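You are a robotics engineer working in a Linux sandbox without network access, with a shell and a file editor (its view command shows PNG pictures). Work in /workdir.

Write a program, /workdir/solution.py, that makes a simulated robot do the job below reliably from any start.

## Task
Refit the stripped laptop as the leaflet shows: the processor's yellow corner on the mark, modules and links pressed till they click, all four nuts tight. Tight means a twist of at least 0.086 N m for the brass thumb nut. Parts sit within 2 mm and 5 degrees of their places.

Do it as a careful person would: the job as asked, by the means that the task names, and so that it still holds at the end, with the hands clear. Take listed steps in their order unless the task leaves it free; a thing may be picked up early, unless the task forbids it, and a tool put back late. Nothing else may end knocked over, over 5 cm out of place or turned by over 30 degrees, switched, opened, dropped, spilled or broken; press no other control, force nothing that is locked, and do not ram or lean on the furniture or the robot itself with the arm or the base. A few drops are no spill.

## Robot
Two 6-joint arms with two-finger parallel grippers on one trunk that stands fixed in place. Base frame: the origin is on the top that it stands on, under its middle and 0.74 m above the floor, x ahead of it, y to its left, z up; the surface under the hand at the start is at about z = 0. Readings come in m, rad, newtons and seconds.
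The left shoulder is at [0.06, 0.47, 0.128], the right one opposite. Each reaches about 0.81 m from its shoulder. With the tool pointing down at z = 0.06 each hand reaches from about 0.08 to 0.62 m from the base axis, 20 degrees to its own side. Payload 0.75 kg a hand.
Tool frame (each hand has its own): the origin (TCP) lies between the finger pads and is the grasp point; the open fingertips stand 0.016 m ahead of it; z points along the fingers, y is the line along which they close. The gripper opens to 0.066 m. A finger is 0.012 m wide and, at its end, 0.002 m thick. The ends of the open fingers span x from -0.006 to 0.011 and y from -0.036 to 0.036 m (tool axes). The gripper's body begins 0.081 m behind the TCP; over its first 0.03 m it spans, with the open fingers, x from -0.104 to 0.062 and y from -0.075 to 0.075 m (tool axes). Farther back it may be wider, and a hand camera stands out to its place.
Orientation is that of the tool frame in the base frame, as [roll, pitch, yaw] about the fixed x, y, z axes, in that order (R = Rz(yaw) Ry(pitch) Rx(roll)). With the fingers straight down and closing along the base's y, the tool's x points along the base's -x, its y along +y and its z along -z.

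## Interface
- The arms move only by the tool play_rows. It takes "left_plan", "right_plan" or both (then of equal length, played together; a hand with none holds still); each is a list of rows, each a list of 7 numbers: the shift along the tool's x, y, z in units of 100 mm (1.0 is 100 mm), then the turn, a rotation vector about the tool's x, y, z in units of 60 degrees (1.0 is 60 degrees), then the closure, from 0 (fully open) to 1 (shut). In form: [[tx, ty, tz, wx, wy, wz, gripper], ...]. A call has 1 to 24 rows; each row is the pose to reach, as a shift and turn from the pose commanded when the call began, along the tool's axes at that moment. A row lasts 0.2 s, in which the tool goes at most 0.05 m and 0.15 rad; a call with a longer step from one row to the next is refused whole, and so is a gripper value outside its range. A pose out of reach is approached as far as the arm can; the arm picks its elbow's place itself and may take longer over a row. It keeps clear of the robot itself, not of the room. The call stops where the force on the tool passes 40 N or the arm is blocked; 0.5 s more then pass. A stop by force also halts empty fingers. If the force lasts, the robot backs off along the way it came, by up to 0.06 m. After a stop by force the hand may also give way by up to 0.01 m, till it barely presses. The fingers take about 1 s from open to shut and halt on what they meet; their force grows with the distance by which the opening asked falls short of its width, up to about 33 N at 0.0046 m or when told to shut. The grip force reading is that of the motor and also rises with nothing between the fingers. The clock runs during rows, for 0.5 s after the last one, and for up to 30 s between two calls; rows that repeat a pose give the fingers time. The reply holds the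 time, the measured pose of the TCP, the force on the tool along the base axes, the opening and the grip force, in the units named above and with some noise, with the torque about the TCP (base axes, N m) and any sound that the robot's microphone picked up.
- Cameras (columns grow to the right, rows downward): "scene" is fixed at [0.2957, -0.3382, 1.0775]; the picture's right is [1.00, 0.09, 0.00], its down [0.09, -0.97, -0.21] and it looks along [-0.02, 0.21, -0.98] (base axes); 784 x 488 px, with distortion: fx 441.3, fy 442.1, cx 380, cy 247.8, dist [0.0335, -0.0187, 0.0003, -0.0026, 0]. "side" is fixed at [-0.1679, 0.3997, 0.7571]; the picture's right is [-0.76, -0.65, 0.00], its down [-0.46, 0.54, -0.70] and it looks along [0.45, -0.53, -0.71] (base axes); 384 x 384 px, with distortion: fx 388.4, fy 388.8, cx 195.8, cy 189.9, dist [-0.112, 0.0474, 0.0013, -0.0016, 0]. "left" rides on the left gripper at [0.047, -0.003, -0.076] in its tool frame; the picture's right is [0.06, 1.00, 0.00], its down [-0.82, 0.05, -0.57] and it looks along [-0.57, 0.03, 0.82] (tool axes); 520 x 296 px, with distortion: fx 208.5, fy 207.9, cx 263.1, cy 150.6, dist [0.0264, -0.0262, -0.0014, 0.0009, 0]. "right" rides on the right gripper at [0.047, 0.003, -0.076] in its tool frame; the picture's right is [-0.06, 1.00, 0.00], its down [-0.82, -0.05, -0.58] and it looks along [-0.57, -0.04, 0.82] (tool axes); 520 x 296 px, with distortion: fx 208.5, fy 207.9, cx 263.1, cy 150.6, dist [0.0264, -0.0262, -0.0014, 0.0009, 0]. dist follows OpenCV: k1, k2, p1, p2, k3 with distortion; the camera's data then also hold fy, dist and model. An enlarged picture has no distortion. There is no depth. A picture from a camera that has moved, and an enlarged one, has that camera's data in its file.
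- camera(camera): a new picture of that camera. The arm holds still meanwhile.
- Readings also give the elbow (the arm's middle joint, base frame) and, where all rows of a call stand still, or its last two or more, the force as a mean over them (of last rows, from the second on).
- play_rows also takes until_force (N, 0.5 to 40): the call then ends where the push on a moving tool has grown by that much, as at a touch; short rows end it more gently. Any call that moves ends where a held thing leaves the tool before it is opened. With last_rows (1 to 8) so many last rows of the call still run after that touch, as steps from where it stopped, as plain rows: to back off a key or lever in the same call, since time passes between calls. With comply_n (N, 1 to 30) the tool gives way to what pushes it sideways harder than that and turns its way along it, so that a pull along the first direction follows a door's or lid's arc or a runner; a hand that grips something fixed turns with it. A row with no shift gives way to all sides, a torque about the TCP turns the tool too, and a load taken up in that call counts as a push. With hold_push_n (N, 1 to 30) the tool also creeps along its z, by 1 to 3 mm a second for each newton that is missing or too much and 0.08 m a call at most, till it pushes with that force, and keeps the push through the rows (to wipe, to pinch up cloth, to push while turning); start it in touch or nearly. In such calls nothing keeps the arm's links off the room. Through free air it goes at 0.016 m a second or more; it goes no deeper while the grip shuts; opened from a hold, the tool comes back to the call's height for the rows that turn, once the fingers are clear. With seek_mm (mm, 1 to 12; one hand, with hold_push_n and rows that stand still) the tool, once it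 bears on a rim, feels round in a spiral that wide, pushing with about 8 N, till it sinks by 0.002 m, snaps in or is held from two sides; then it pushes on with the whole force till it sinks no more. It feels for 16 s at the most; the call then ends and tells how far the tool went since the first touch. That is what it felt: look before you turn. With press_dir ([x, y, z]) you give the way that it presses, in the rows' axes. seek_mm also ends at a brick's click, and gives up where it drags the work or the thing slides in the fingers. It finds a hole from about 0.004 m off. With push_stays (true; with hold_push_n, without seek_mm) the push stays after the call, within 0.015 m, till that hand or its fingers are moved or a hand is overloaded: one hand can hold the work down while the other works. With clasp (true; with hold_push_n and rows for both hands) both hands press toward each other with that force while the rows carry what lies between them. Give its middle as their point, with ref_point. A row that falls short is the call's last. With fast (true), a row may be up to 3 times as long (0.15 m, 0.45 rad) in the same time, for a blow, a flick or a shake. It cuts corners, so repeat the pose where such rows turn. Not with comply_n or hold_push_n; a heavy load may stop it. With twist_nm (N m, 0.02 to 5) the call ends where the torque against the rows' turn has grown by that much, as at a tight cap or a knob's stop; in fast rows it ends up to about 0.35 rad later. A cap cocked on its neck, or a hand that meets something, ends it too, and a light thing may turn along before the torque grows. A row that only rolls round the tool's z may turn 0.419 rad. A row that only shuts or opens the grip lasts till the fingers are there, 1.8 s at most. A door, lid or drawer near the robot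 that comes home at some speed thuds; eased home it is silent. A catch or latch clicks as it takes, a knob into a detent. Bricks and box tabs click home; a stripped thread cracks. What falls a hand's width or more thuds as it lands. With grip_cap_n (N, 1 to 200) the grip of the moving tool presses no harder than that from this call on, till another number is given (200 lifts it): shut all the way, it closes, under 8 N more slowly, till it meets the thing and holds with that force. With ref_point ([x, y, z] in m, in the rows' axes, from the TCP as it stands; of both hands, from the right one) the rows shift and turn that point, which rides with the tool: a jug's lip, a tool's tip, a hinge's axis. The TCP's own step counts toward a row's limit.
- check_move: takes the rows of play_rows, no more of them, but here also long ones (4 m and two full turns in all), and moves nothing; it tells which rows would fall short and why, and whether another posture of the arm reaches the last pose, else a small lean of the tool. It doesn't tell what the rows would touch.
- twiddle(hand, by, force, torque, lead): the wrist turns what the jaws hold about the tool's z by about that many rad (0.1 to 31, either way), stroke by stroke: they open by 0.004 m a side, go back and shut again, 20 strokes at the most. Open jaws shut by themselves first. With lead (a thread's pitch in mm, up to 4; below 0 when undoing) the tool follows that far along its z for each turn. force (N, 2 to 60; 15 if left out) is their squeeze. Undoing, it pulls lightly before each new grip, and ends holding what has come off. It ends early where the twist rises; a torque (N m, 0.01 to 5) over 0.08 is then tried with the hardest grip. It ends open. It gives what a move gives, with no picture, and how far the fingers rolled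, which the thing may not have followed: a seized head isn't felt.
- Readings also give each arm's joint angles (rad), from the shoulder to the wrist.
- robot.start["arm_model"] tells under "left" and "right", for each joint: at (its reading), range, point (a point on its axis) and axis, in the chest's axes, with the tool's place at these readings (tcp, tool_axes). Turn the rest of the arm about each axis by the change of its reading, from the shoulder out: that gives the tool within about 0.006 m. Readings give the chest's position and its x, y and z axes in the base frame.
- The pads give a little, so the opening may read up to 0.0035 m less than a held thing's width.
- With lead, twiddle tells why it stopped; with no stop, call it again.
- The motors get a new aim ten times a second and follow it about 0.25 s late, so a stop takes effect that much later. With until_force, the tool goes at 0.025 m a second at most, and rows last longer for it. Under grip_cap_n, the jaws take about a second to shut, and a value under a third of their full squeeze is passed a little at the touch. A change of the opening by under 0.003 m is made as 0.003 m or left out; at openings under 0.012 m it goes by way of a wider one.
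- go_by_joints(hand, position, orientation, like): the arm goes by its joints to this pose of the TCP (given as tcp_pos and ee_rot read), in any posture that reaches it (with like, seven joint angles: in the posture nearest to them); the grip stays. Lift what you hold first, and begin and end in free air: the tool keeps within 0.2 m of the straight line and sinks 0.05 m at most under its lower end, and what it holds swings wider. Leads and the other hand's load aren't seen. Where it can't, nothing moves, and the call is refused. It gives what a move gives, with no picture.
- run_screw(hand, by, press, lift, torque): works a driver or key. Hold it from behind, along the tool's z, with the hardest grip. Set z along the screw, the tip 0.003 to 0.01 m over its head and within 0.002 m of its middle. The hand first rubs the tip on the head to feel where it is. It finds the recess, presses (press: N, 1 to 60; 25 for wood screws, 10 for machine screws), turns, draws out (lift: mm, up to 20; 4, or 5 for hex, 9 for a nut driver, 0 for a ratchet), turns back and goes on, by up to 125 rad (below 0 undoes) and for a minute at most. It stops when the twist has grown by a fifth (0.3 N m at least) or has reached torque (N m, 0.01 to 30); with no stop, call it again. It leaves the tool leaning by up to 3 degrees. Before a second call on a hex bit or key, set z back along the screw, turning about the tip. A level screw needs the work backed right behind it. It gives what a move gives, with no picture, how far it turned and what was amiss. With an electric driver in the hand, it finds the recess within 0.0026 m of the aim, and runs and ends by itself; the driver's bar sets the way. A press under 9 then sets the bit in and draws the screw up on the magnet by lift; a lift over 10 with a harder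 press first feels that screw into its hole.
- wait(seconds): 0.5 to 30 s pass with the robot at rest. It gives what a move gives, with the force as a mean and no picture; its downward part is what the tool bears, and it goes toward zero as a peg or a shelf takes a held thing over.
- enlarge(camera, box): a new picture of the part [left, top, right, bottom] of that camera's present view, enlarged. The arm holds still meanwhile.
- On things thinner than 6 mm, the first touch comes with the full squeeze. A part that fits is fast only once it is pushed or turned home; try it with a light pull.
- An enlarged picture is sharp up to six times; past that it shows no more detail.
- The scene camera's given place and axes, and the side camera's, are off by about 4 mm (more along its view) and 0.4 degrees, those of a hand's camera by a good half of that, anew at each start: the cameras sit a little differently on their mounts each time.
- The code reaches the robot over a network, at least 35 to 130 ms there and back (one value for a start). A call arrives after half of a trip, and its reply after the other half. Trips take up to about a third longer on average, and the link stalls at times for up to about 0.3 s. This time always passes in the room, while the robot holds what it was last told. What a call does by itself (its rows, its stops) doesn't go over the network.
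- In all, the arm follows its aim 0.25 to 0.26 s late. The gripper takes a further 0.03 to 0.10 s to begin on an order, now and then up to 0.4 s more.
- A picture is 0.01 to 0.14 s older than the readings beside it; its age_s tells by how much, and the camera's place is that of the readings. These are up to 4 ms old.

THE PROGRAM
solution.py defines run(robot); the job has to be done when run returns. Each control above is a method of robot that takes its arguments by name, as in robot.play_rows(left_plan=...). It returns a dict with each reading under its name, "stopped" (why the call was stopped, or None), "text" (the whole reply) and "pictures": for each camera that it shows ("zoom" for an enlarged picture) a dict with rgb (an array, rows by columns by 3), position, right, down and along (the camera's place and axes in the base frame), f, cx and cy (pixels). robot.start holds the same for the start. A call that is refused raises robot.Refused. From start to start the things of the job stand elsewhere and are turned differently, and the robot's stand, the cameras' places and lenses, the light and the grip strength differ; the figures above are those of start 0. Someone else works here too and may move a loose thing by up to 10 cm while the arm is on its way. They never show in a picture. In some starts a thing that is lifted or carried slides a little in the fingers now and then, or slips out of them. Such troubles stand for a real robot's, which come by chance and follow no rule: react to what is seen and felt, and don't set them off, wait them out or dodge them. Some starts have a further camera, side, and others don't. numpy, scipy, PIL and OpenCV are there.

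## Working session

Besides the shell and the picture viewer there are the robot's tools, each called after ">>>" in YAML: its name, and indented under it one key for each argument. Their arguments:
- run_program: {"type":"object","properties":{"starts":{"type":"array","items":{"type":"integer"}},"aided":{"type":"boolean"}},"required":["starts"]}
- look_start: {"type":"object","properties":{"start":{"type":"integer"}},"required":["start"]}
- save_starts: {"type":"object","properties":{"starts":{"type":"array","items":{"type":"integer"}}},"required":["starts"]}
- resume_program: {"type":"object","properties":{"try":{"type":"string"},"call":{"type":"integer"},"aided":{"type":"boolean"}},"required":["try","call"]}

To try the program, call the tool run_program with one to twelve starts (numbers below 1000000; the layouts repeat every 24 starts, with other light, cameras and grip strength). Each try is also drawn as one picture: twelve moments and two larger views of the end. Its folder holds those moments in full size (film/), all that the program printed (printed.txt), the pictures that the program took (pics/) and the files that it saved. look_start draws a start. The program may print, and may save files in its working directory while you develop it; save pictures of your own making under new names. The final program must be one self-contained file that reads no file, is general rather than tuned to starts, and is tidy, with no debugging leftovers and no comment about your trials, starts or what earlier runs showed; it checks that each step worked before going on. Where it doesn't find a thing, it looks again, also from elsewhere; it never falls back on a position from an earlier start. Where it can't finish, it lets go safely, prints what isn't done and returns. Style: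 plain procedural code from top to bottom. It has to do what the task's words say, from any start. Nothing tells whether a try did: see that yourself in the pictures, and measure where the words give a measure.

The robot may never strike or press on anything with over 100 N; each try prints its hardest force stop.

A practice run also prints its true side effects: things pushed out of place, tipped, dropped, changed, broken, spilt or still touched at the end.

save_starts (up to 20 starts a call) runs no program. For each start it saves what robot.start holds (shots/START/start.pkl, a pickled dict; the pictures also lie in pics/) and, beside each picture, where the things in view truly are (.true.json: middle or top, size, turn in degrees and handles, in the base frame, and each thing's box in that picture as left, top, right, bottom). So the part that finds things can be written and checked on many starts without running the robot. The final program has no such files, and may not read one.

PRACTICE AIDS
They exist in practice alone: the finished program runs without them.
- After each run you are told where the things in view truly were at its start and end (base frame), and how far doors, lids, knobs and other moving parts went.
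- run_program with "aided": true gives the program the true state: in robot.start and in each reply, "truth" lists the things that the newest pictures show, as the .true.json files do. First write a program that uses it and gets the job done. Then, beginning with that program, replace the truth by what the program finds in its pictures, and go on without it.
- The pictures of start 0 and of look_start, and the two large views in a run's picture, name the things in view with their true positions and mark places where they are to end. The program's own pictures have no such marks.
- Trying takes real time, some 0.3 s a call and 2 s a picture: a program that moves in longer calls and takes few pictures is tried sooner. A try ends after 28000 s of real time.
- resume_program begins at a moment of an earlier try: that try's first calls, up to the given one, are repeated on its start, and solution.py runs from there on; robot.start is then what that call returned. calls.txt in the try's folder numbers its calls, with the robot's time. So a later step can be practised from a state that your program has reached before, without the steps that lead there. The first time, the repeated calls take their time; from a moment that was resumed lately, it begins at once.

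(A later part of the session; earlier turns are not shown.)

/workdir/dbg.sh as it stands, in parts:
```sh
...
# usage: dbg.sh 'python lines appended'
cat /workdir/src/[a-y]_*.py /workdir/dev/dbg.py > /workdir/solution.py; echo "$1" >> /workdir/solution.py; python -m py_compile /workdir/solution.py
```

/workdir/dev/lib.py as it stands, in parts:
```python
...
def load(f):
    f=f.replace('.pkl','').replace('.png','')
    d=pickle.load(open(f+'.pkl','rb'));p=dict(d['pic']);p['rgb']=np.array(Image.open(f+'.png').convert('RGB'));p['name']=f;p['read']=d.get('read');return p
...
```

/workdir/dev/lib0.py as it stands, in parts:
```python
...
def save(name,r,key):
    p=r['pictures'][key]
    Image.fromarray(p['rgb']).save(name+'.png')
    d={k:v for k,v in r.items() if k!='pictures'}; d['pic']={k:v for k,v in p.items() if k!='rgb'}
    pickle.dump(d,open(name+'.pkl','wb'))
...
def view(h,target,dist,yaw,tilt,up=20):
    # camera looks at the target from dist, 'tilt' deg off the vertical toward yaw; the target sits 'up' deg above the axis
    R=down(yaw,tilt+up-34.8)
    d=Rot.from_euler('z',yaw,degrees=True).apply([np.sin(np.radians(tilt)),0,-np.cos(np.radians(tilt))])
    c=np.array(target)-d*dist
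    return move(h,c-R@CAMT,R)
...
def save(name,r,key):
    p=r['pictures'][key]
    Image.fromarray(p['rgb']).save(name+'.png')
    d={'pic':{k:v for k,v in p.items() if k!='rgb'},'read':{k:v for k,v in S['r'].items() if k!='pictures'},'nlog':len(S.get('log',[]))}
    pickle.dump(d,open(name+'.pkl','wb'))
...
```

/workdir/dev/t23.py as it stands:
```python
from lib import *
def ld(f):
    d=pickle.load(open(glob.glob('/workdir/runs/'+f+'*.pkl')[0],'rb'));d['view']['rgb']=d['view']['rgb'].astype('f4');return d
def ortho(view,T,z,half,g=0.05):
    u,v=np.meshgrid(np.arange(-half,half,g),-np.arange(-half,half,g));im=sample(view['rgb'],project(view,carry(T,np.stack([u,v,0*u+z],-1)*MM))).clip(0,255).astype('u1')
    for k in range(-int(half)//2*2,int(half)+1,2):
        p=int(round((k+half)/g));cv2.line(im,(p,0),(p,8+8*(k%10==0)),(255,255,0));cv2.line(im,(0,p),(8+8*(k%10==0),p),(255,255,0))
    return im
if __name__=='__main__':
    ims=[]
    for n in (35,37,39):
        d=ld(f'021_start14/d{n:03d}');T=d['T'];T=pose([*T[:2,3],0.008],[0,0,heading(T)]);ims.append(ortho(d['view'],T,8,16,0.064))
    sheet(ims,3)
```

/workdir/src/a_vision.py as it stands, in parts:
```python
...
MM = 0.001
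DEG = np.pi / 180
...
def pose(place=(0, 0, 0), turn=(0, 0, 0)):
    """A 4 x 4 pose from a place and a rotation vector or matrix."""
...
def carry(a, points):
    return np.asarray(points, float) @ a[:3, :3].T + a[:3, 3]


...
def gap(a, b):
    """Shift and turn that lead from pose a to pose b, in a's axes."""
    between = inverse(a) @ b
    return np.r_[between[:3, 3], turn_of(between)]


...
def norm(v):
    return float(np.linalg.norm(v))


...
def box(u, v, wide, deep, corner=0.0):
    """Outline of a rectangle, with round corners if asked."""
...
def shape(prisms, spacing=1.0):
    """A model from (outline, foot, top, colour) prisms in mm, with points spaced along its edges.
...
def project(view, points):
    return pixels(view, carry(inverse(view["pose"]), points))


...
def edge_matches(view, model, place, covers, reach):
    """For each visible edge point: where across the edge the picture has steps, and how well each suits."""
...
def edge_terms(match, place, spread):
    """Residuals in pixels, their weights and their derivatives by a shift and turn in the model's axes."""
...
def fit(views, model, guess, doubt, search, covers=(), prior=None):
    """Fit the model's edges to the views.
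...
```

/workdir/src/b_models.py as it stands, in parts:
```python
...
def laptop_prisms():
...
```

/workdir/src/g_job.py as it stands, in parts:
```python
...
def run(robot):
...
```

```bash
cd /workdir; cat runs/022_start3/log.txt | cut -c1-200 | sed -n '/===== red speaker/,/put -> False/p' | head -60; python - <<'E'
import json,glob
t=json.load(open('shots/3/pics/000_scene.true.json'))
for x in (t if isinstance(t,list) else t['things']):
    print({k:v for k,v in x.items() if k!='box'})
E
```

```text
  90    127  ===== red speaker 0
  91    127   plan red speaker [219.8 -149.0 6.6 h8.0 t6.1] right lean 10 cost 0.2 final True open 50 hold [ 0.   3.1 20.2] goal [138.0 -76.0 17.0 h0.0 t0.0] 0s
  93    132     park left
  95    136    travel None off [-0.2 -1.4 -2.1] rot [0.4 0.2 0.2] F [ 0.   1.  -1.5]
  96    137    opening 66.0 -> 66.0 grip 0.1
  97    137    recognise redspeaker [220.4 -147.1 4.3 h8.1 t6.4] s0.66 d [ 0.8  1.5 -2.5][0.3 0.  0. ] d021_rredspeaker
  97    137   spot -> True
  98    137   plan red speaker [220.4 -147.1 4.3 h8.1 t6.4] right lean 10 cost 0.0 final True open 50 hold [ 0.   3.1 20.2] goal [138.0 -76.0 17.0 h0.0 t0.0] 0s
  99    140    travel None off [-1.  -0.9 -0.6] rot [ 0.1  0.2 -0.4] F [-0.4  0.5  2.4]
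 100    140    match redspeaker [220.3 -147.4 4.2 h8.2 t6.3] s0.75 d [-0.2 -0.3 -0.1][-0.1  0.   0.1] d022_redspeaker
 101    141    opening 49.7 -> 49.9 grip 0.1
 106    146    steer True 5 off [-0.6 -0.2 -0.1] rot [0.  0.1 0. ] F [ 0.  -0.1  1.9]
 107    147    opening 0.0 -> 32.9 grip 30.2
 108    149   take -> True
 110    151    travel None off [-0.4 -1.7 -2.8] rot [0.4 0.2 0.1] F [0.2 0.5 2.6]
 111    151    learn right True share 0.63 tip moved [ 1.1  0.  -0. ][ 0.1 -0.4  0. ] d023_learn
 112    151    match redspeaker [139.5 -77.0 36.3 h-0.7 t0.6] s0.74 d [0.1 0.5 0.4][ 0.2  0.2 -0.6] d024_redspeaker
 116    155    steer True 4 off [ 0.4  0.4 -0.1] rot [-0.1 -0.2  0.1] F [0.4 0.5 1.3]
 118    157    lower 2 off [0.5 0.6 9. ] rot [-0.3 -0.1 -0.3] F [-0.3 -0.5  8. ]
 119    158    travel None off [-1.6 -3.  -4.7] rot [0.4 0.4 0.1] F [ 0.7 -0.3 -3.5]
 120    158    learn right True share 0.84 tip moved [ 1.4  0.2 -0. ][-0. -0.  0.] d025_learn
 121    158    match redspeaker [140.6 -78.8 35.0 h-0.1 t0.7] s0.70 d [-0.  -0.   0.1][-0.1 -0.1 -0. ] d026_redspeaker
 130    166    steer True 9 off [-0.7 -1.3 -1.3] rot [0.4 0.2 0. ] F [-0.2 -1.2  0. ]
 132    167    lower 2 off [-0.2  0.8  9.1] rot [-0.1  0.1 -0.6] F [ 1.1 -0.3  9.3]
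 133    168    travel None off [-3.  -2.9 -5.2] rot [ 0.5  0.6 -0.1] F [ 0.5  0.3 -3.5]
 134    168    learn right True share 0.89 tip moved [ 0.3  0.  -0.2][-0.1  0.   0. ] d027_learn
 135    168    match redspeaker [140.6 -79.4 34.6 h0.2 t1.0] s0.71 d [ 0. -0.  0.][-0.1 -0.   0.1] d028_redspeaker
 142    175    steer True 7 off [ 0.3  0.2 -0.5] rot [-0. -0. -0.] F [-1.  -0.1  1.1]
 144    177    lower 2 off [0.2 0.4 9.7] rot [-0.   0.1 -0.4] F [ 0.2 -0.6  9. ]
 145    178    travel None off [-1.7 -2.9 -5.3] rot [0.5 0.5 0.4] F [ 0.8 -0.5 -2.8]
 146    178    learn right True share 0.88 tip moved [ 0.  -0.2 -0.3][-0.  0.  0.] d029_learn
 147    178    match redspeaker [140.6 -77.6 33.8 h-0.3 t0.7] s0.72 d [ 0. -0. -0.][-0.  0.  0.] d030_redspeaker
 156    186    steer True 9 off [0.  0.8 0. ] rot [-0.1 -0.3  0.1] F [-0.3 -0.4  1.8]
 158    188    lower 2 off [0.  1.1 9.9] rot [-0.2  0.1 -0.4] F [ 0.1 -1.1  9.2]
 159    189    travel None off [-1.7 -2.5 -5.1] rot [0.5 0.3 0.4] F [ 0.7  0.5 -3.2]
 160    189    learn right True share 0.90 tip moved [-0.2  0.3  0.2][-0.1  0.   0. ] d031_learn
 161    189    match redspeaker [140.0 -77.8 34.7 h-0.4 t0.6] s0.73 d [-0. -0.  0.][-0. -0.  0.] d032_redspeaker
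 170    197    steer True 9 off [ 0.5  0.4 -0.3] rot [-0.1  0.  -0.2] F [0.1 0.9 1.7]
 172    199    lower 2 off [ 0.  -0.5  9.5] rot [-0.1  0.2 -0.6] F [-0.3 -1.1  8.4]
 172    199   put -> False
{'name': 'blower fan', 'centre': [0.394, 0.191, 0.014], 'size': [0.064, 0.059, 0.012], 'yaw': -90.0, 'tilt': 0, 'foot_top_z': [0.008, 0.02]}
{'name': 'blue marked speaker', 'centre': [0.188, 0.22, 0.015], 'size': [0.043, 0.067, 0.012], 'yaw': -31.0, 'tilt': 15, 'foot_top_z': [0.0, 0.03]}
{'name': 'blower fan', 'centre': [0.213, -0.38, 0.014], 'size': [0.064, 0.059, 0.012], 'yaw': 158.0, 'tilt': 0, 'foot_top_z': [0.008, 0.02]}
{'name': 'red marked speaker', 'centre': [0.159, -0.256, 0.011], 'size': [0.043, 0.067, 0.012], 'yaw': -82.0, 'tilt': 8, 'foot_top_z': [0.0, 0.021]}
{'name': 'processor', 'centre': [0.381, -0.356, 0.017], 'size': [0.038, 0.038, 0.005], 'yaw': -90.0, 'tilt': 0, 'foot_top_z': [0.015, 0.02]}
{'name': 'copper heat sink', 'centre': [0.464, -0.041, 0.017], 'size': [0.292, 0.069, 0.019], 'yaw': -90.0, 'tilt': 0, 'foot_top_z': [0.008, 0.027]}
{'name': 'purple port board', 'centre': [0.306, -0.355, 0.02], 'size': [0.058, 0.052, 0.01], 'yaw': -90.0, 'tilt': 0, 'foot_top_z': [0.015, 0.025]}
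{'name': 'flat battery', 'centre': [0.474, 0.259, 0.015], 'size': [0.215, 0.063, 0.013], 'yaw': -90.0, 'tilt': 0, 'foot_top_z': [0.008, 0.021]}
{'name': 'memory module', 'centre': [0.393, 0.289, 0.018], 'size': [0.068, 0.03, 0.005], 'yaw': -90.0, 'tilt': 0, 'foot_top_z': [0.015, 0.02]}
{'name': 'solid state drive', 'centre': [0.473, -0.281, 0.019], 'size': [0.078, 0.022, 0.008], 'yaw': -90.0, 'tilt': 0, 'foot_top_z': [0.015, 0.023]}
{'name': 'memory module', 'centre': [0.331, 0.289, 0.018], 'size': [0.068, 0.03, 0.005], 'yaw': -90.0, 'tilt': 0, 'foot_top_z': [0.015, 0.02]}
{'name': 'solid state drive', 'centre': [0.473, -0.396, 0.019], 'size': [0.078, 0.022, 0.008], 'yaw': -90.0, 'tilt': 0, 'foot_top_z': [0.015, 0.023]}
{'name': 'radio card', 'centre': [0.269, 0.289, 0.018], 'size': [0.03, 0.022, 0.005], 'yaw': -90.0, 'tilt': 0, 'foot_top_z': [0.015, 0.02]}
{'name': 'yellow link', 'centre': [0.384, -0.293, 0.012], 'size': [0.028, 0.014, 0.008], 'yaw': -3.0, 'tilt': 0, 'foot_top_z': [0.008, 0.016]}
{'name': 'red link', 'centre': [0.5, -0.269, 0.012], 'size': [0.022, 0.025, 0.008], 'yaw': 155.0, 'tilt': 0, 'foot_top_z': [0.008, 0.016]}
{'name': 'brass thumb nut', 'centre': [0.12, 0.176, 0.005], 'size': [0.015, 0.015, 0.009], 'yaw': -94.0, 'tilt': 0, 'foot_top_z': [0.0, 0.009]}
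```

```bash
cd /workdir; cat dev/m.py; ls runs/022_start3 | head -60 | tr '\n' ' '; python dev/m.py 022:3 2 780 23 24 25 26
```

```text
import sys,glob,numpy as np,cv2
from PIL import Image,ImageDraw
# m.py run ncol width n1 n2 ...
a=sys.argv[1].split(":");run=sorted(glob.glob(f"/workdir/runs/{int(a[0]):03d}_start{a[1] if len(a)>1 else chr(42)}"))[0];n=int(sys.argv[2]);w=int(sys.argv[3]);ims=[]
for k in sys.argv[4:]:
    f=glob.glob(f'{run}/d{int(k):03d}_*.jpg')[0];im=Image.open(f);im=im.resize((w,int(w*im.size[1]/im.size[0])),Image.LANCZOS);ImageDraw.Draw(im).text((3,3),f.split('/')[-1],fill=(255,255,0));ims.append(np.array(im))
h=max(i.shape[0] for i in ims);W=np.zeros((h*((len(ims)+n-1)//n),w*n,3),'u1')
for k,i in enumerate(ims): W[k//n*h:k//n*h+i.shape[0],k%n*w:k%n*w+w]=i
Image.fromarray(W).save('/tmp/a.jpg',quality=92)
calls.txt cell1540.pkl cell1652.pkl cell1722.pkl cell1810.pkl cell33.pkl cell754.pkl cell791.pkl cell90.pkl d001_survey.jpg d001_survey.pkl d002_learn.jpg d002_learn.pkl d003_learn.jpg d003_learn.pkl d004_learn.jpg d004_learn.pkl d005_learn.jpg d005_learn.pkl d006_learn.jpg d006_learn.pkl d007_learn.jpg d007_learn.pkl d008_learn.jpg d008_learn.pkl d009_learn.jpg d009_learn.pkl d010_learn.jpg d010_learn.pkl d011_learn.jpg d011_learn.pkl d012_rbluespeaker.jpg d012_rbluespeaker.pkl d013_survey.jpg d013_survey.pkl d014_rbluespeaker.jpg d014_rbluespeaker.pkl d015_bluespeaker.jpg d015_bluespeaker.pkl d016_learn.jpg d016_learn.pkl d017_bluespeaker.jpg d017_bluespeaker.pkl d018_learn.jpg d018_learn.pkl d019_bluespeaker.jpg d019_bluespeaker.pkl d020_bluespeaker.jpg d020_bluespeaker.pkl d021_rredspeaker.jpg d021_rredspeaker.pkl d022_redspeaker.jpg d022_redspeaker.pkl d023_learn.jpg d023_learn.pkl d024_redspeaker.jpg d024_redspeaker.pkl d025_learn.jpg d025_learn.pkl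 d026_redspeaker.jpg 
```

View /tmp/a.jpg

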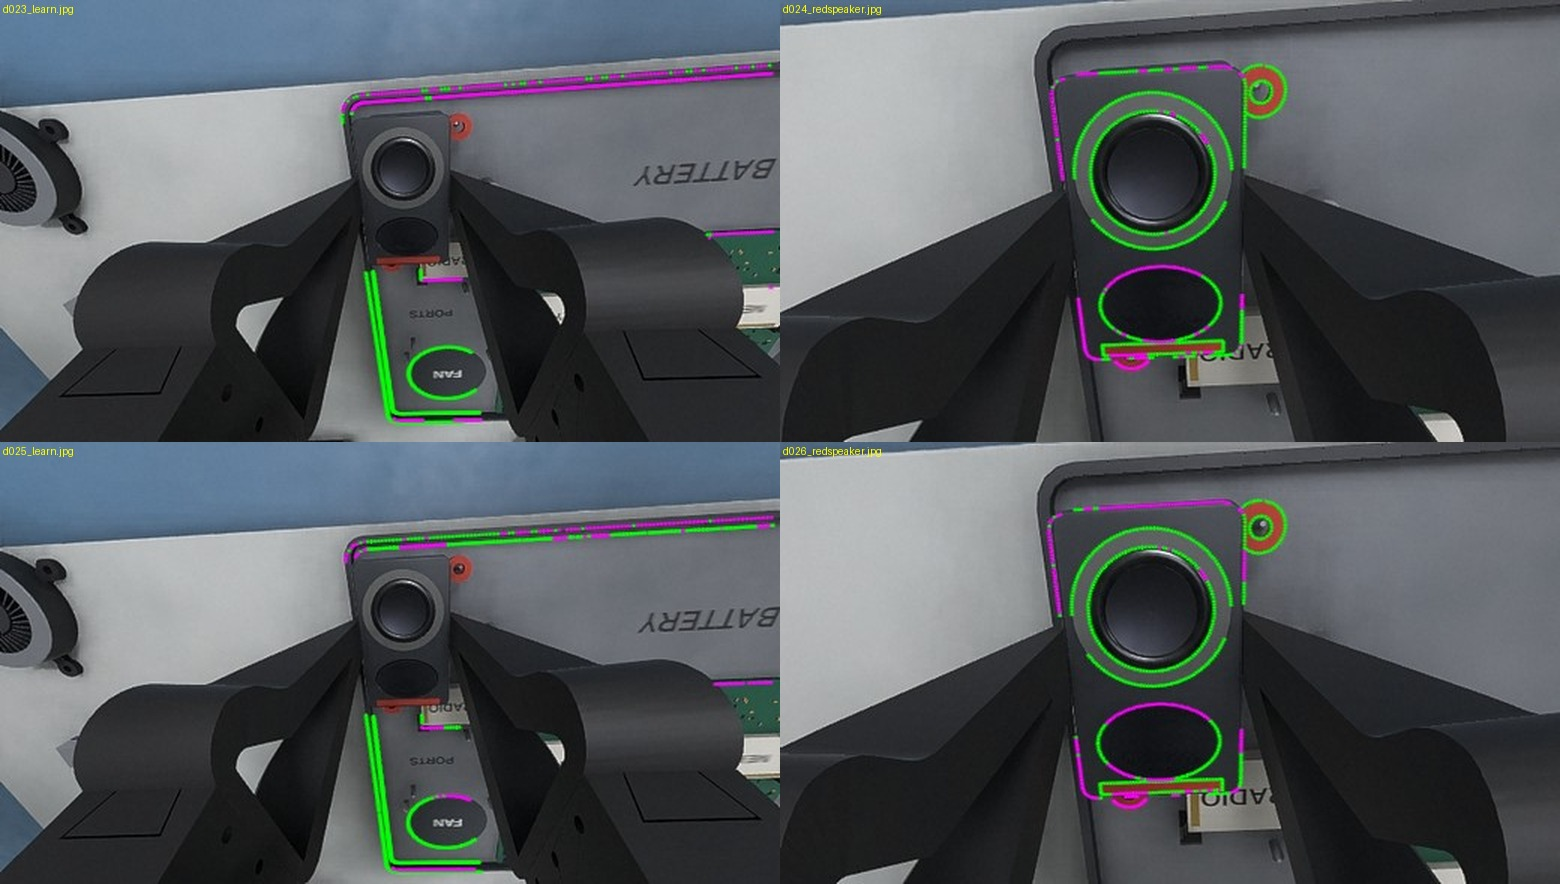

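```bash
cd /workdir; python dev/m.py 022:3 2 900 31 32 33 36
```

```text
(no output)
```

View /tmp/a.jpg

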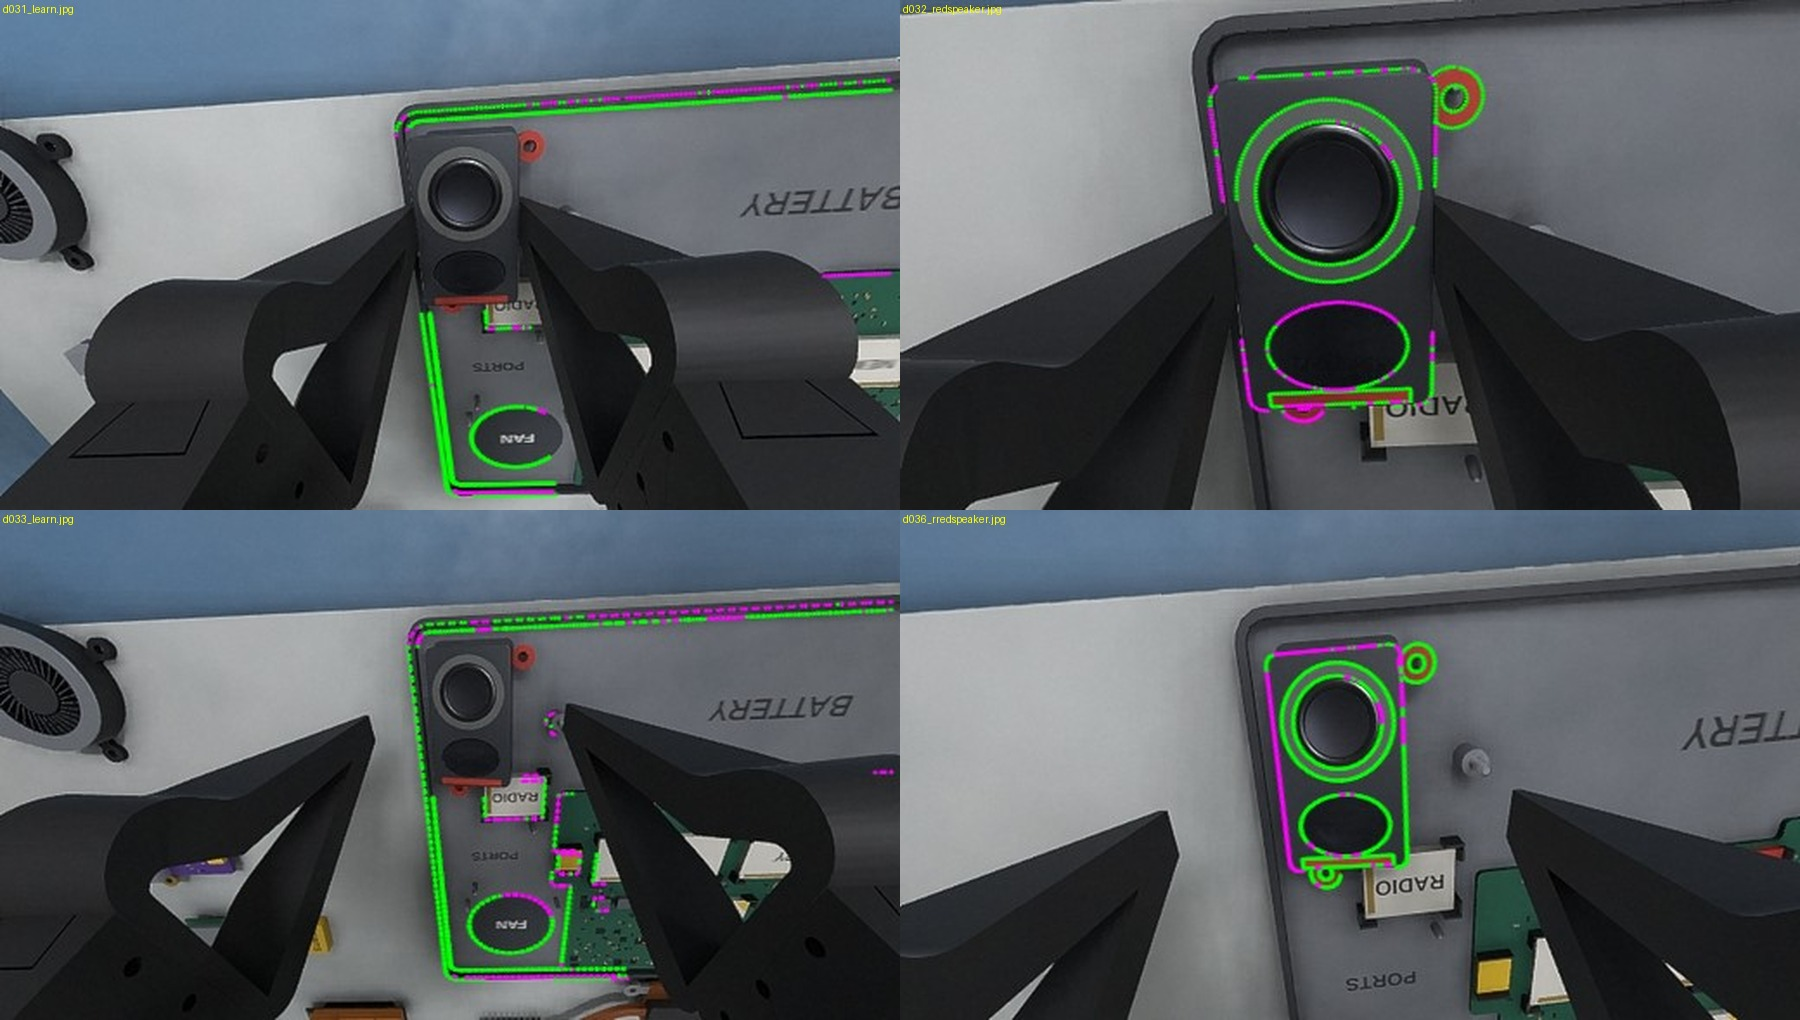

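```bash
cd /workdir; sed -n 24,48p runs/022_start3/log.txt | cut -c1-200; python dev/m.py 022:3 2 900 7 8 10 11
```

```text
  16     35   travel None off [ 1.4 -0.9 -6. ] rot [-0.6 -0.2 -0. ] F [ 1.8 -4.5 -1.3]
  17     35   learn left True share 0.78 tip moved [ 2.9  0.8 -0.9][-0.5 -2.2  2.6] d002_learn
  20     44   travel None off [ 1.5  1.6 -3.7] rot [0.6 0.2 0.2] F [ 0.4 -0.9 -1.7]
  21     44   learn left True share 0.77 tip moved [-1.8  3.4  0.1][-0.1 -0.1 -0. ] d003_learn
  22     44   learn left True share 0.88 tip moved [-0. -0.  0.][ 0. -0.  0.] d004_learn
  22     44   learn left True share 0.82 tip moved [1.8 0.6 1.3][ 0.2 -0.1  0.4] d005_learn
  22     44   learn left True share 0.73 tip moved [ 2.7  0.1 -0.1][ 0.2 -0.5 -0.2] d006_learn
  22     44  calibrated True [-13.3  10.1 -11.7  31.4  16.7  22.7  -2.9   2.2  -1.4  -3.    5.8  -5.   -3.1  -4.1   0.5   0.5  -0.2  -4. ]
  25     52    park left
  27     58   travel None off [ 0.1 -2.7 -3.4] rot [-0.4 -0.1  0.2] F [-2.5 -2.8 -0.8]
  28     58   learn right True share 0.80 tip moved [-0.3  8.9 -3.9][ 0.2 -1.4  0.5] d007_learn
  31     67   travel None off [ 0.5 -0.8 -4.7] rot [ 0.5 -0.   0.1] F [ 1.4  1.7 -1.5]
  32     67   learn right True share 0.91 tip moved [ 3.4 -2.   0.3][-0.  -0.2 -0. ] d008_learn
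  33     67   learn right True share 0.71 tip moved [ 0.  0. -0.][-0.  0. -0.] d009_learn
  33     67   learn right True share 0.80 tip moved [ 1.8 -0.8  3.5][-0.1 -0.1 -0.3] d010_learn
  33     67   learn right True share 0.91 tip moved [ 2.3 -1.7  0.3][-0.2 -0.2  0.1] d011_learn
  33     67  calibrated True [ 7.  -1.9  5.6 20.2 -2.   3.5  3.2  1.4 -4.3  3.9  4.3  5.1 -3.  -9.4  0.7 -0.   0.1 -0.6]
  33     67  ===== blue speaker 0
  34     67   plan blue speaker [-259.3 -121.0 7.4 h59.2 t14.2] left lean -10 cost 0.6 final True open 50 hold [-0.  -1.6 21.1] goal [-138.0 -76.0 17.0 h0.0 t0.0] 0s
  36     72     park right
  38     78    travel None off [-0.6  1.8 -2.4] rot [0.2 0.4 0.4] F [-0.1  2.8  0.7]
  39     80    opening 66.0 -> 66.0 grip 0.2
  40     80    recognise bluespeaker [-255.3 -123.0 8.6 h-131.5 t0.0] s-0.14 d [ 0.7 -4.3  1.6][ 18.4  10.2 168.1] d012_rbluespeaker
  40     80   spot -> False
  42     86   park left
```

View /tmp/a.jpg

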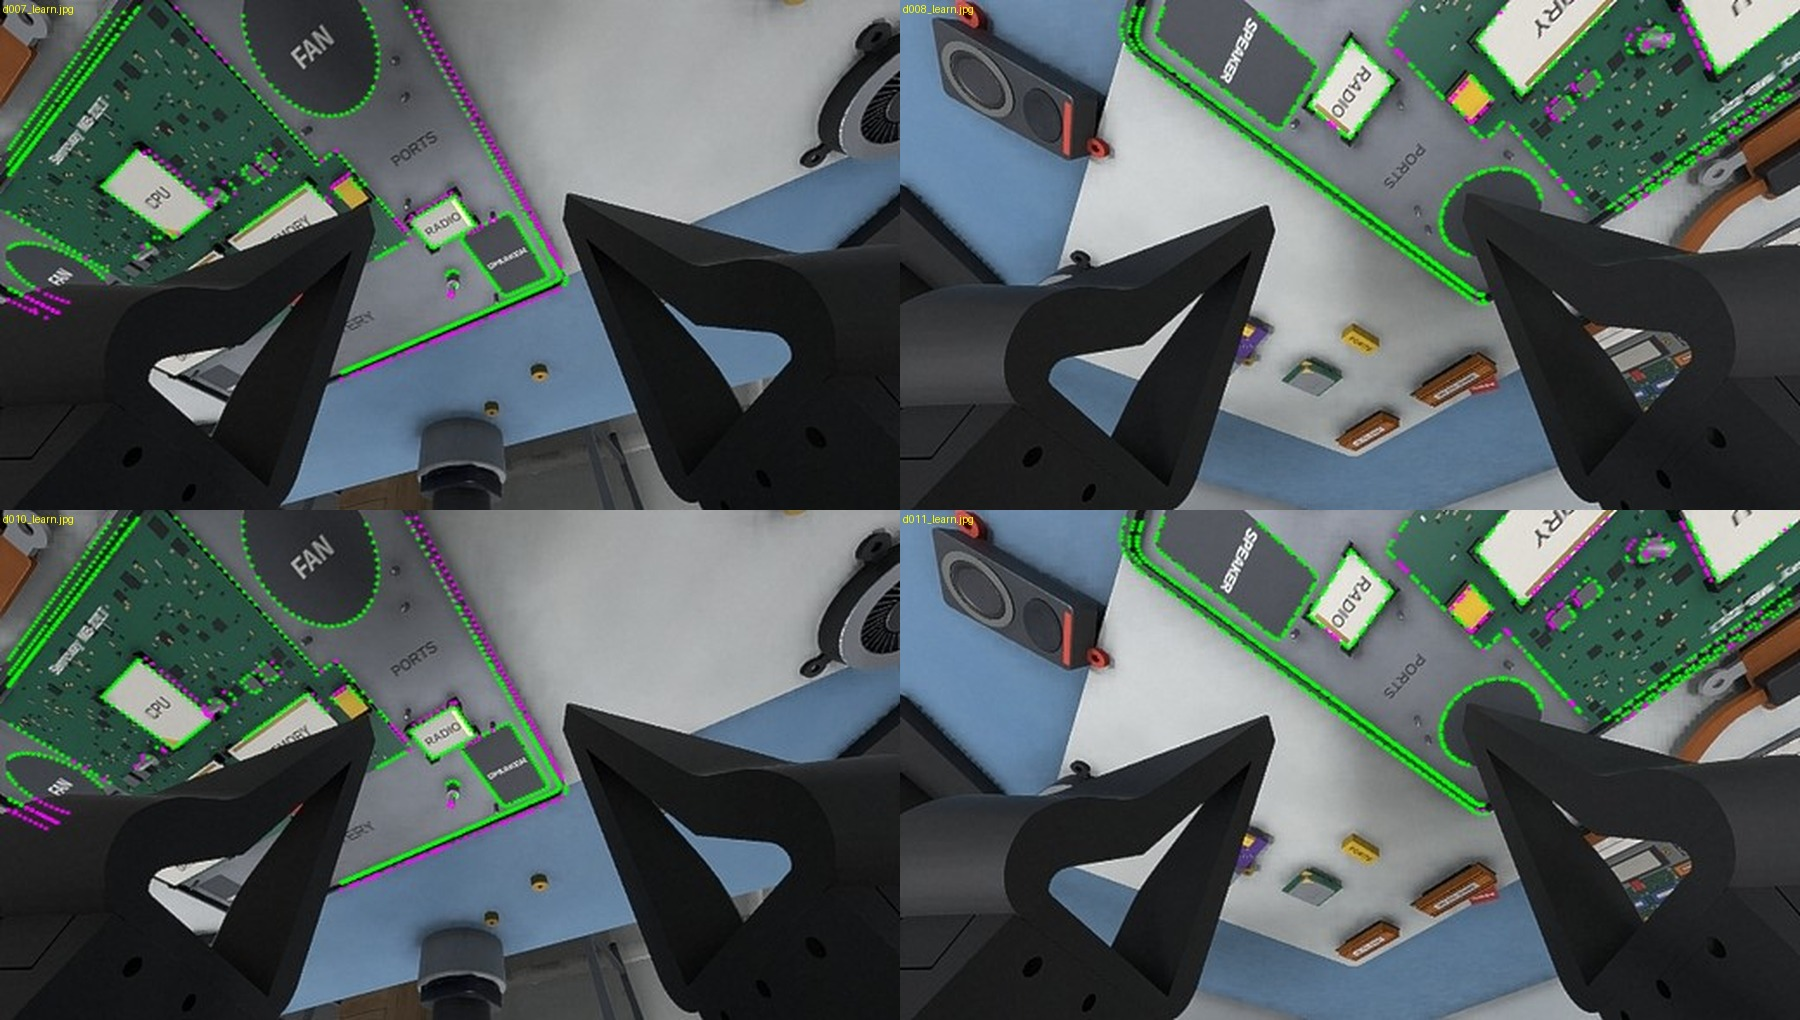

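```bash
cd /workdir; cat dev/t24.py | head -40; cat > dev/lib.py <<'E'
import sys, glob, pickle, time
src = "".join(open(f).read() for f in sorted(glob.glob("/workdir/src/[a-y]_*.py")))
exec(compile(src, "src", "exec"))
from PIL import Image, ImageDraw
np.set_printoptions(precision=1, suppress=True, linewidth=200)
def rundir(r):
    a = r.split(":"); return sorted(glob.glob(f"/workdir/runs/{int(a[0]):03d}_start{a[1] if len(a) > 1 else '*'}"))[0]
def ld(r, n):
    f = glob.glob(f"{rundir(r)}/d{int(n):03d}_*.pkl")[0]; d = pickle.load(open(f, "rb")); d["view"]["rgb"] = d["view"]["rgb"].astype(np.float32); d["file"] = f; return d
def cellof(r, n): return pickle.load(open(f"{rundir(r)}/cell{n}.pkl", "rb"))
def g(x): return f"{x[:3]/MM}{x[3:]/DEG}"
def overlay(view, model, T, covers=()):
    im = view["rgb"].clip(0, 255).astype("u1").copy()
    m = edge_matches(view, model, T, covers, 3)
    if m is not None:
        off, w, _ = edge_terms(m, T, 0.8)
        for p, ww, w0 in zip(m["spot"], w, m["weight"]):
            cv2.circle(im, tuple(int(x) for x in p * 16), 10, (0, 255, 0) if ww > 0.4 * w0 else (255, 0, 255), -1, cv2.LINE_AA, 4)
    return im
def mont(ims, n, w, out="/tmp/a.jpg"):
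    ims = [np.array(Image.fromarray(np.asarray(i).clip(0,255).astype("u1")).resize((w, int(w * i.shape[0] / i.shape[1])), Image.LANCZOS)) for i in ims]
    h = max(i.shape[0] for i in ims); W = np.zeros((h * ((len(ims) + n - 1) // n), w * n, 3), "u1")
    for k, i in enumerate(ims): W[k // n * h:k // n * h + i.shape[0], k % n * w:k % n * w + w] = i
    Image.fromarray(W).save(out, quality=92)
E
cat > dev/t30.py <<'E'
exec(open("/workdir/dev/lib.py").read())
R="22:3"; c=cellof(R,90); ims=[]
for n,m in [(23,24),(25,26),(31,32),(33,34),(36,None)]:
    d=ld(R,n); v=d["view"]; L=c["laptop"]
    cov=[(c["kinds"]["red speaker"]["model"], ld(R,m or n)["T"])]
    print(n, v["rgb"].shape, v["f"])
    res=[]
    for du in (-3,0,3):
        for dv in (-3,0,3):
            T,s,K=fit([v],c["bench"],L@pose([du*MM,dv*MM,0]),[0.01]*3+[0.03]*3,0.004,cov,L)
            at=pose([0.138,-0.076,0.017])
            res.append((s,gap(L@at,T@at),T))
    res.sort(key=lambda r:-r[0])
    for s,x,T in res[:4]: print("   ",f"{s:.2f}",g(x))
    ims.append(overlay(v,c["bench"],res[0][2],cov))
mont(ims[:4],2,900)
E
python dev/t30.py
```

```text
# refit all stored wrist pictures of the runs with the present code
from t23 import *
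import os,re
K={n.replace(' ',''):k for n,k in all_kinds().items()};bench=shape(laptop_prisms(),1.5)
for run in sys.argv[1:]:
    log=open(f'/workdir/runs/{run}/log.txt').read()
    m=re.search(r'laptop \[\s*(\S+)\s+(\S+)\s+\S+\s*\] (\S+)',log);L=pose([float(m[1])*MM,float(m[2])*MM,0],[0,0,float(m[3])*DEG])
    for f in sorted(glob.glob(f'/workdir/runs/{run}/d*.pkl')):
        tag=os.path.basename(f)[:-4];n=tag[5:];d=ld(f'{run}/{tag}')
        old=re.search(r'(\[\S+ \S+ \S+ h\S+ t\S+\] s\S+).*'+tag,log)
        if n=='learn':
            if norm(d['T'][:3,3]-L[:3,3])<0.001:
                T,s,_=fit([d['view']],bench,d['T'],[.002]*3+[.01]*3,0.002);c=d['view']['pose']@pose([0,0,.11]);print(tag,f'{s:.2f}',(T@inverse(d['T'])@c-c)[:3,3]*1000,gap(d['T'],T)[3:]/DEG)
            continue
        if n in K: T,s=match([d['view']],K[n]['model'],levelled(d['guess']),[.002]*3+[.02]*3,0.004)
        elif n[1:] in K: T,s=recognise([d['view']],K[n[1:]],d['guess'],0.012)
        else: continue
        T=inverse(L)@T;print(tag,T[:3,3]*1000,f'h{heading(T)/DEG:.1f} t{tilt_of(T)/DEG:.1f} s{s:.2f}','   was',old and old[1])
23 (295, 520, 3) 178.6
    0.91 [ 0.5  1.7 -3.6][ 0.9 -1.   0.1]
    0.91 [ 0.5  1.7 -3.6][ 0.9 -1.   0.1]
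    0.91 [ 0.5  1.7 -3.6][ 0.9 -1.   0.1]
    0.91 [ 0.5  1.7 -3.6][ 0.9 -1.   0.1]
25 (295, 520, 3) 178.6
    0.90 [ 0.3  0.3 -2.9][ 0.9 -1.   0.1]
    0.90 [ 0.3  0.3 -2.9][ 0.9 -1.   0.1]
    0.90 [ 0.3  0.3 -2.9][ 0.9 -1.   0.1]
    0.73 [ 0.9  3.3 -5.1][ 1.1 -0.8  0.2]
31 (295, 520, 3) 178.6
    0.92 [ 0.2 -0.  -1.9][ 0.7 -0.7  0. ]
    0.92 [ 0.2 -0.  -1.9][ 0.7 -0.7  0. ]
    0.91 [ 0.2 -0.  -1.9][ 0.7 -0.7  0. ]
    0.73 [ 0.8  3.  -4.1][ 0.9 -0.6  0.1]
33 (295, 520, 3) 178.6
    0.82 [-0.1  0.1  0.6][-0.3 -0.2 -0. ]
    0.82 [-0.1  0.1  0.5][-0.2 -0.2 -0. ]
    0.81 [-0.1  0.1  0.7][-0.3 -0.2 -0. ]
    0.72 [-0.1 -2.4  0.7][ 0.2 -0.4  0. ]
36 (295, 520, 3) 312.5
    0.69 [-0.1  0.1  0.8][-0.1  0.   0. ]
    0.69 [-0.1  0.1  1. ][-0.3  0.  -0. ]
    0.69 [-0.1  0.1  1. ][-0.3  0.1 -0. ]
    0.59 [-0.1 -2.4  1.1][-0.2  0.1 -0. ]
```

View /tmp/a.jpg

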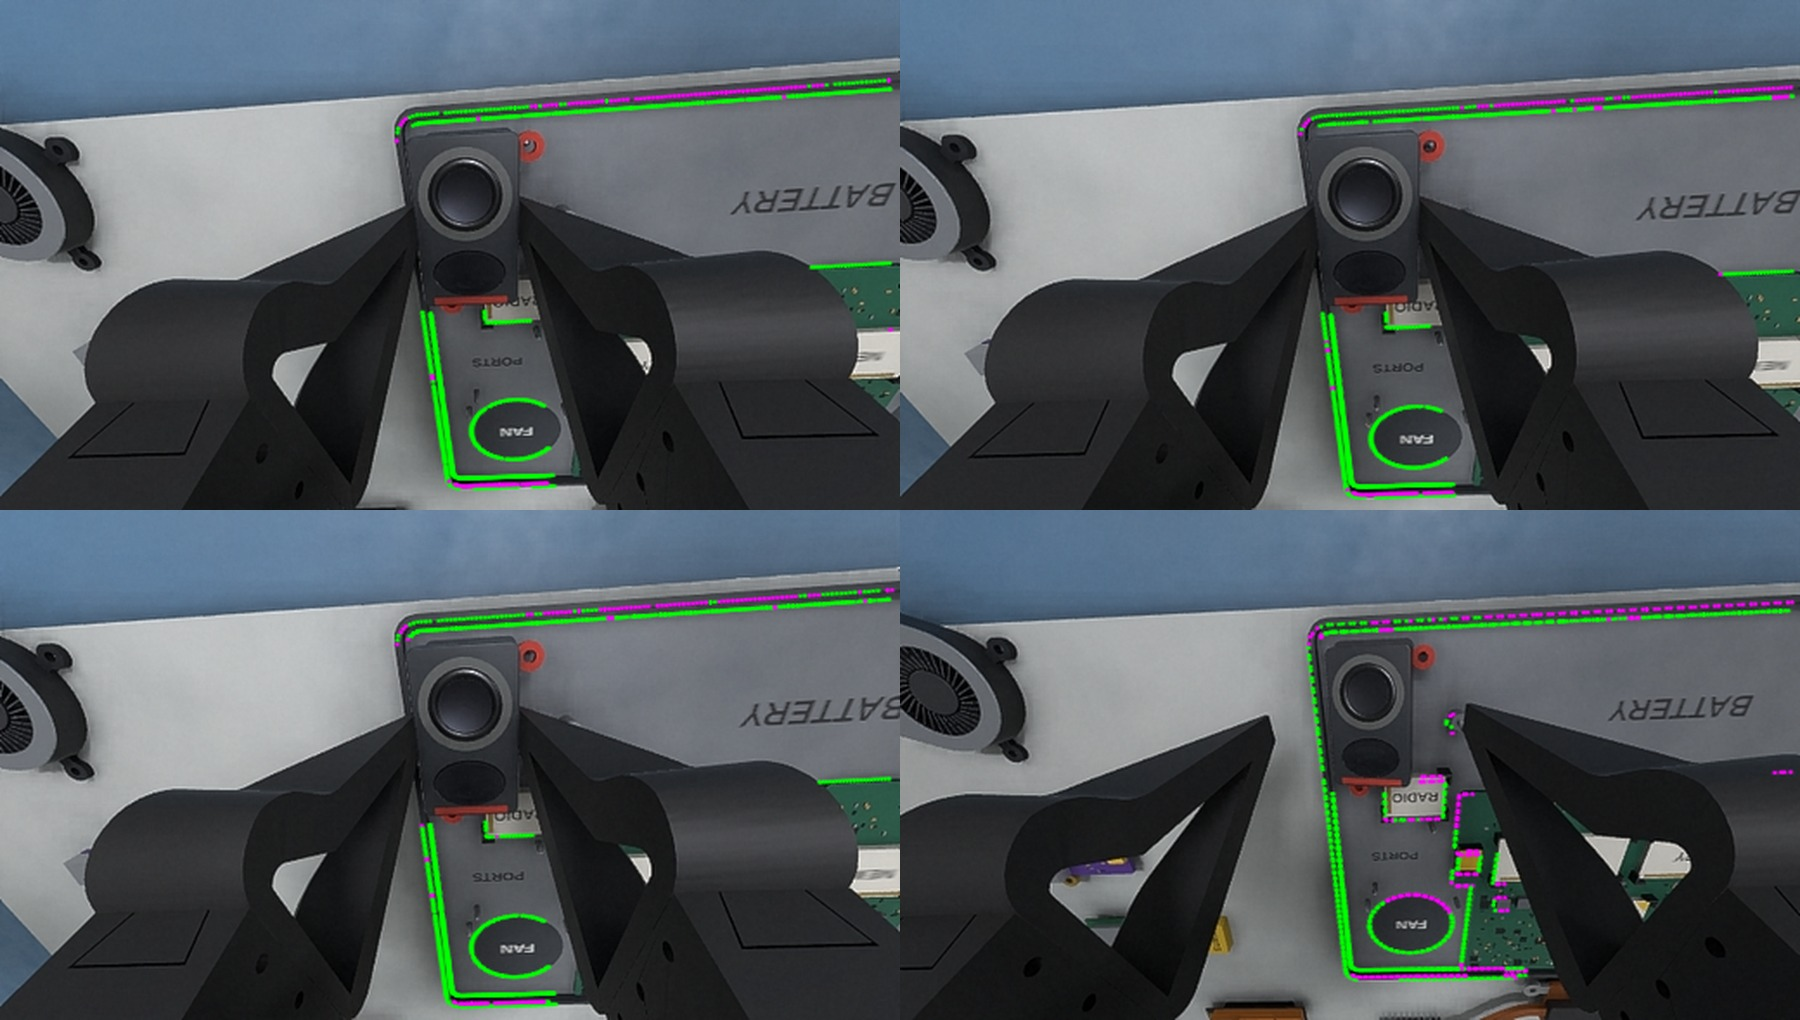

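```bash
cd /workdir; cat > dev/t31.py <<'E'
exec(open("/workdir/dev/lib.py").read())
R="22:3"; c=cellof(R,90); ims=[]
P=laptop_prisms(); inner=shape([p for k,p in enumerate(P) if k!=1],1.5)
def lines(view,T,zs,crop,k=4):
    x0,y0,x1,y1=crop
    im=cv2.resize(view["rgb"][y0:y1,x0:x1].clip(0,255).astype("u1"),None,fx=k,fy=k,interpolation=cv2.INTER_CUBIC)
    for (w,d,r,z),col in zs:
        o=box(0,0,w,d,r); o=np.r_[o,o[:1]]; run=np.r_[0,np.cumsum(np.linalg.norm(np.diff(o,axis=0),axis=1))]
        t=np.arange(0,run[-1],6.); p=np.c_[np.interp(t,run,o[:,0]),np.interp(t,run,o[:,1]),t*0+z]*MM
        for q in (project(view,carry(T,p))-[x0,y0]+0.5)*k-0.5:
            if abs(q).max()<5000: cv2.circle(im,tuple(int(a*16) for a in q),18,col,-1,cv2.LINE_AA,4)
    return im
Z=[((329.8,227.8,8.5,21.9),(255,0,0)),((324.1,222.1,5.8,21.9),(255,255,0)),((324.1,222.1,5.8,17),(0,255,255)),((329.8,227.8,8.5,8),(0,255,0))]
for n,m,crop in [(36,36,(180,40,400,165)),(8,None,(110,0,330,125)),(7,None,(230,100,450,225)),(33,34,(200,50,420,175))]:
    d=ld(R,n); v=d["view"]; L=c["laptop"]
    cov=[(c["kinds"]["red speaker"]["model"], ld(R,m)["T"])] if m else []
    res=[]
    for du in (-3,0,3):
        for dv in (-3,0,3):
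            T,s,K=fit([v],inner,L@pose([du*MM,dv*MM,0]),[0.01]*3+[0.02]*3,0.004,cov,L)
            at=pose([0.138,-0.076,0.017])
            res.append((s,gap(L@at,T@at),T))
    res.sort(key=lambda r:-r[0])
    for s,x,T in res[:2]: print(n,"   ",f"{s:.2f}",g(x))
    ims.append(lines(v,res[0][2],Z,crop))
mont(ims[:4],2,880)
E
python dev/t31.py
```

```text
36     0.77 [-0.1 -2.6  1.6][-0.5 -0.   0. ]
36     0.77 [-0.1 -2.6  1.6][-0.5 -0.   0. ]
8     0.89 [-0. -0.  0.][ 0.1  0.  -0. ]
8     0.88 [-0.  -0.   0.1][ 0.  0. -0.]
7     0.89 [-0.2 -0.1 -0. ][-0.1  0.1  0. ]
7     0.89 [-0.2 -0.1 -0. ][-0.1  0.1  0. ]
33     0.83 [-0.8 -0.  -2.1][ 0.7 -0.9 -0.1]
33     0.83 [-0.7 -0.  -1.9][ 0.6 -0.9 -0.1]
```

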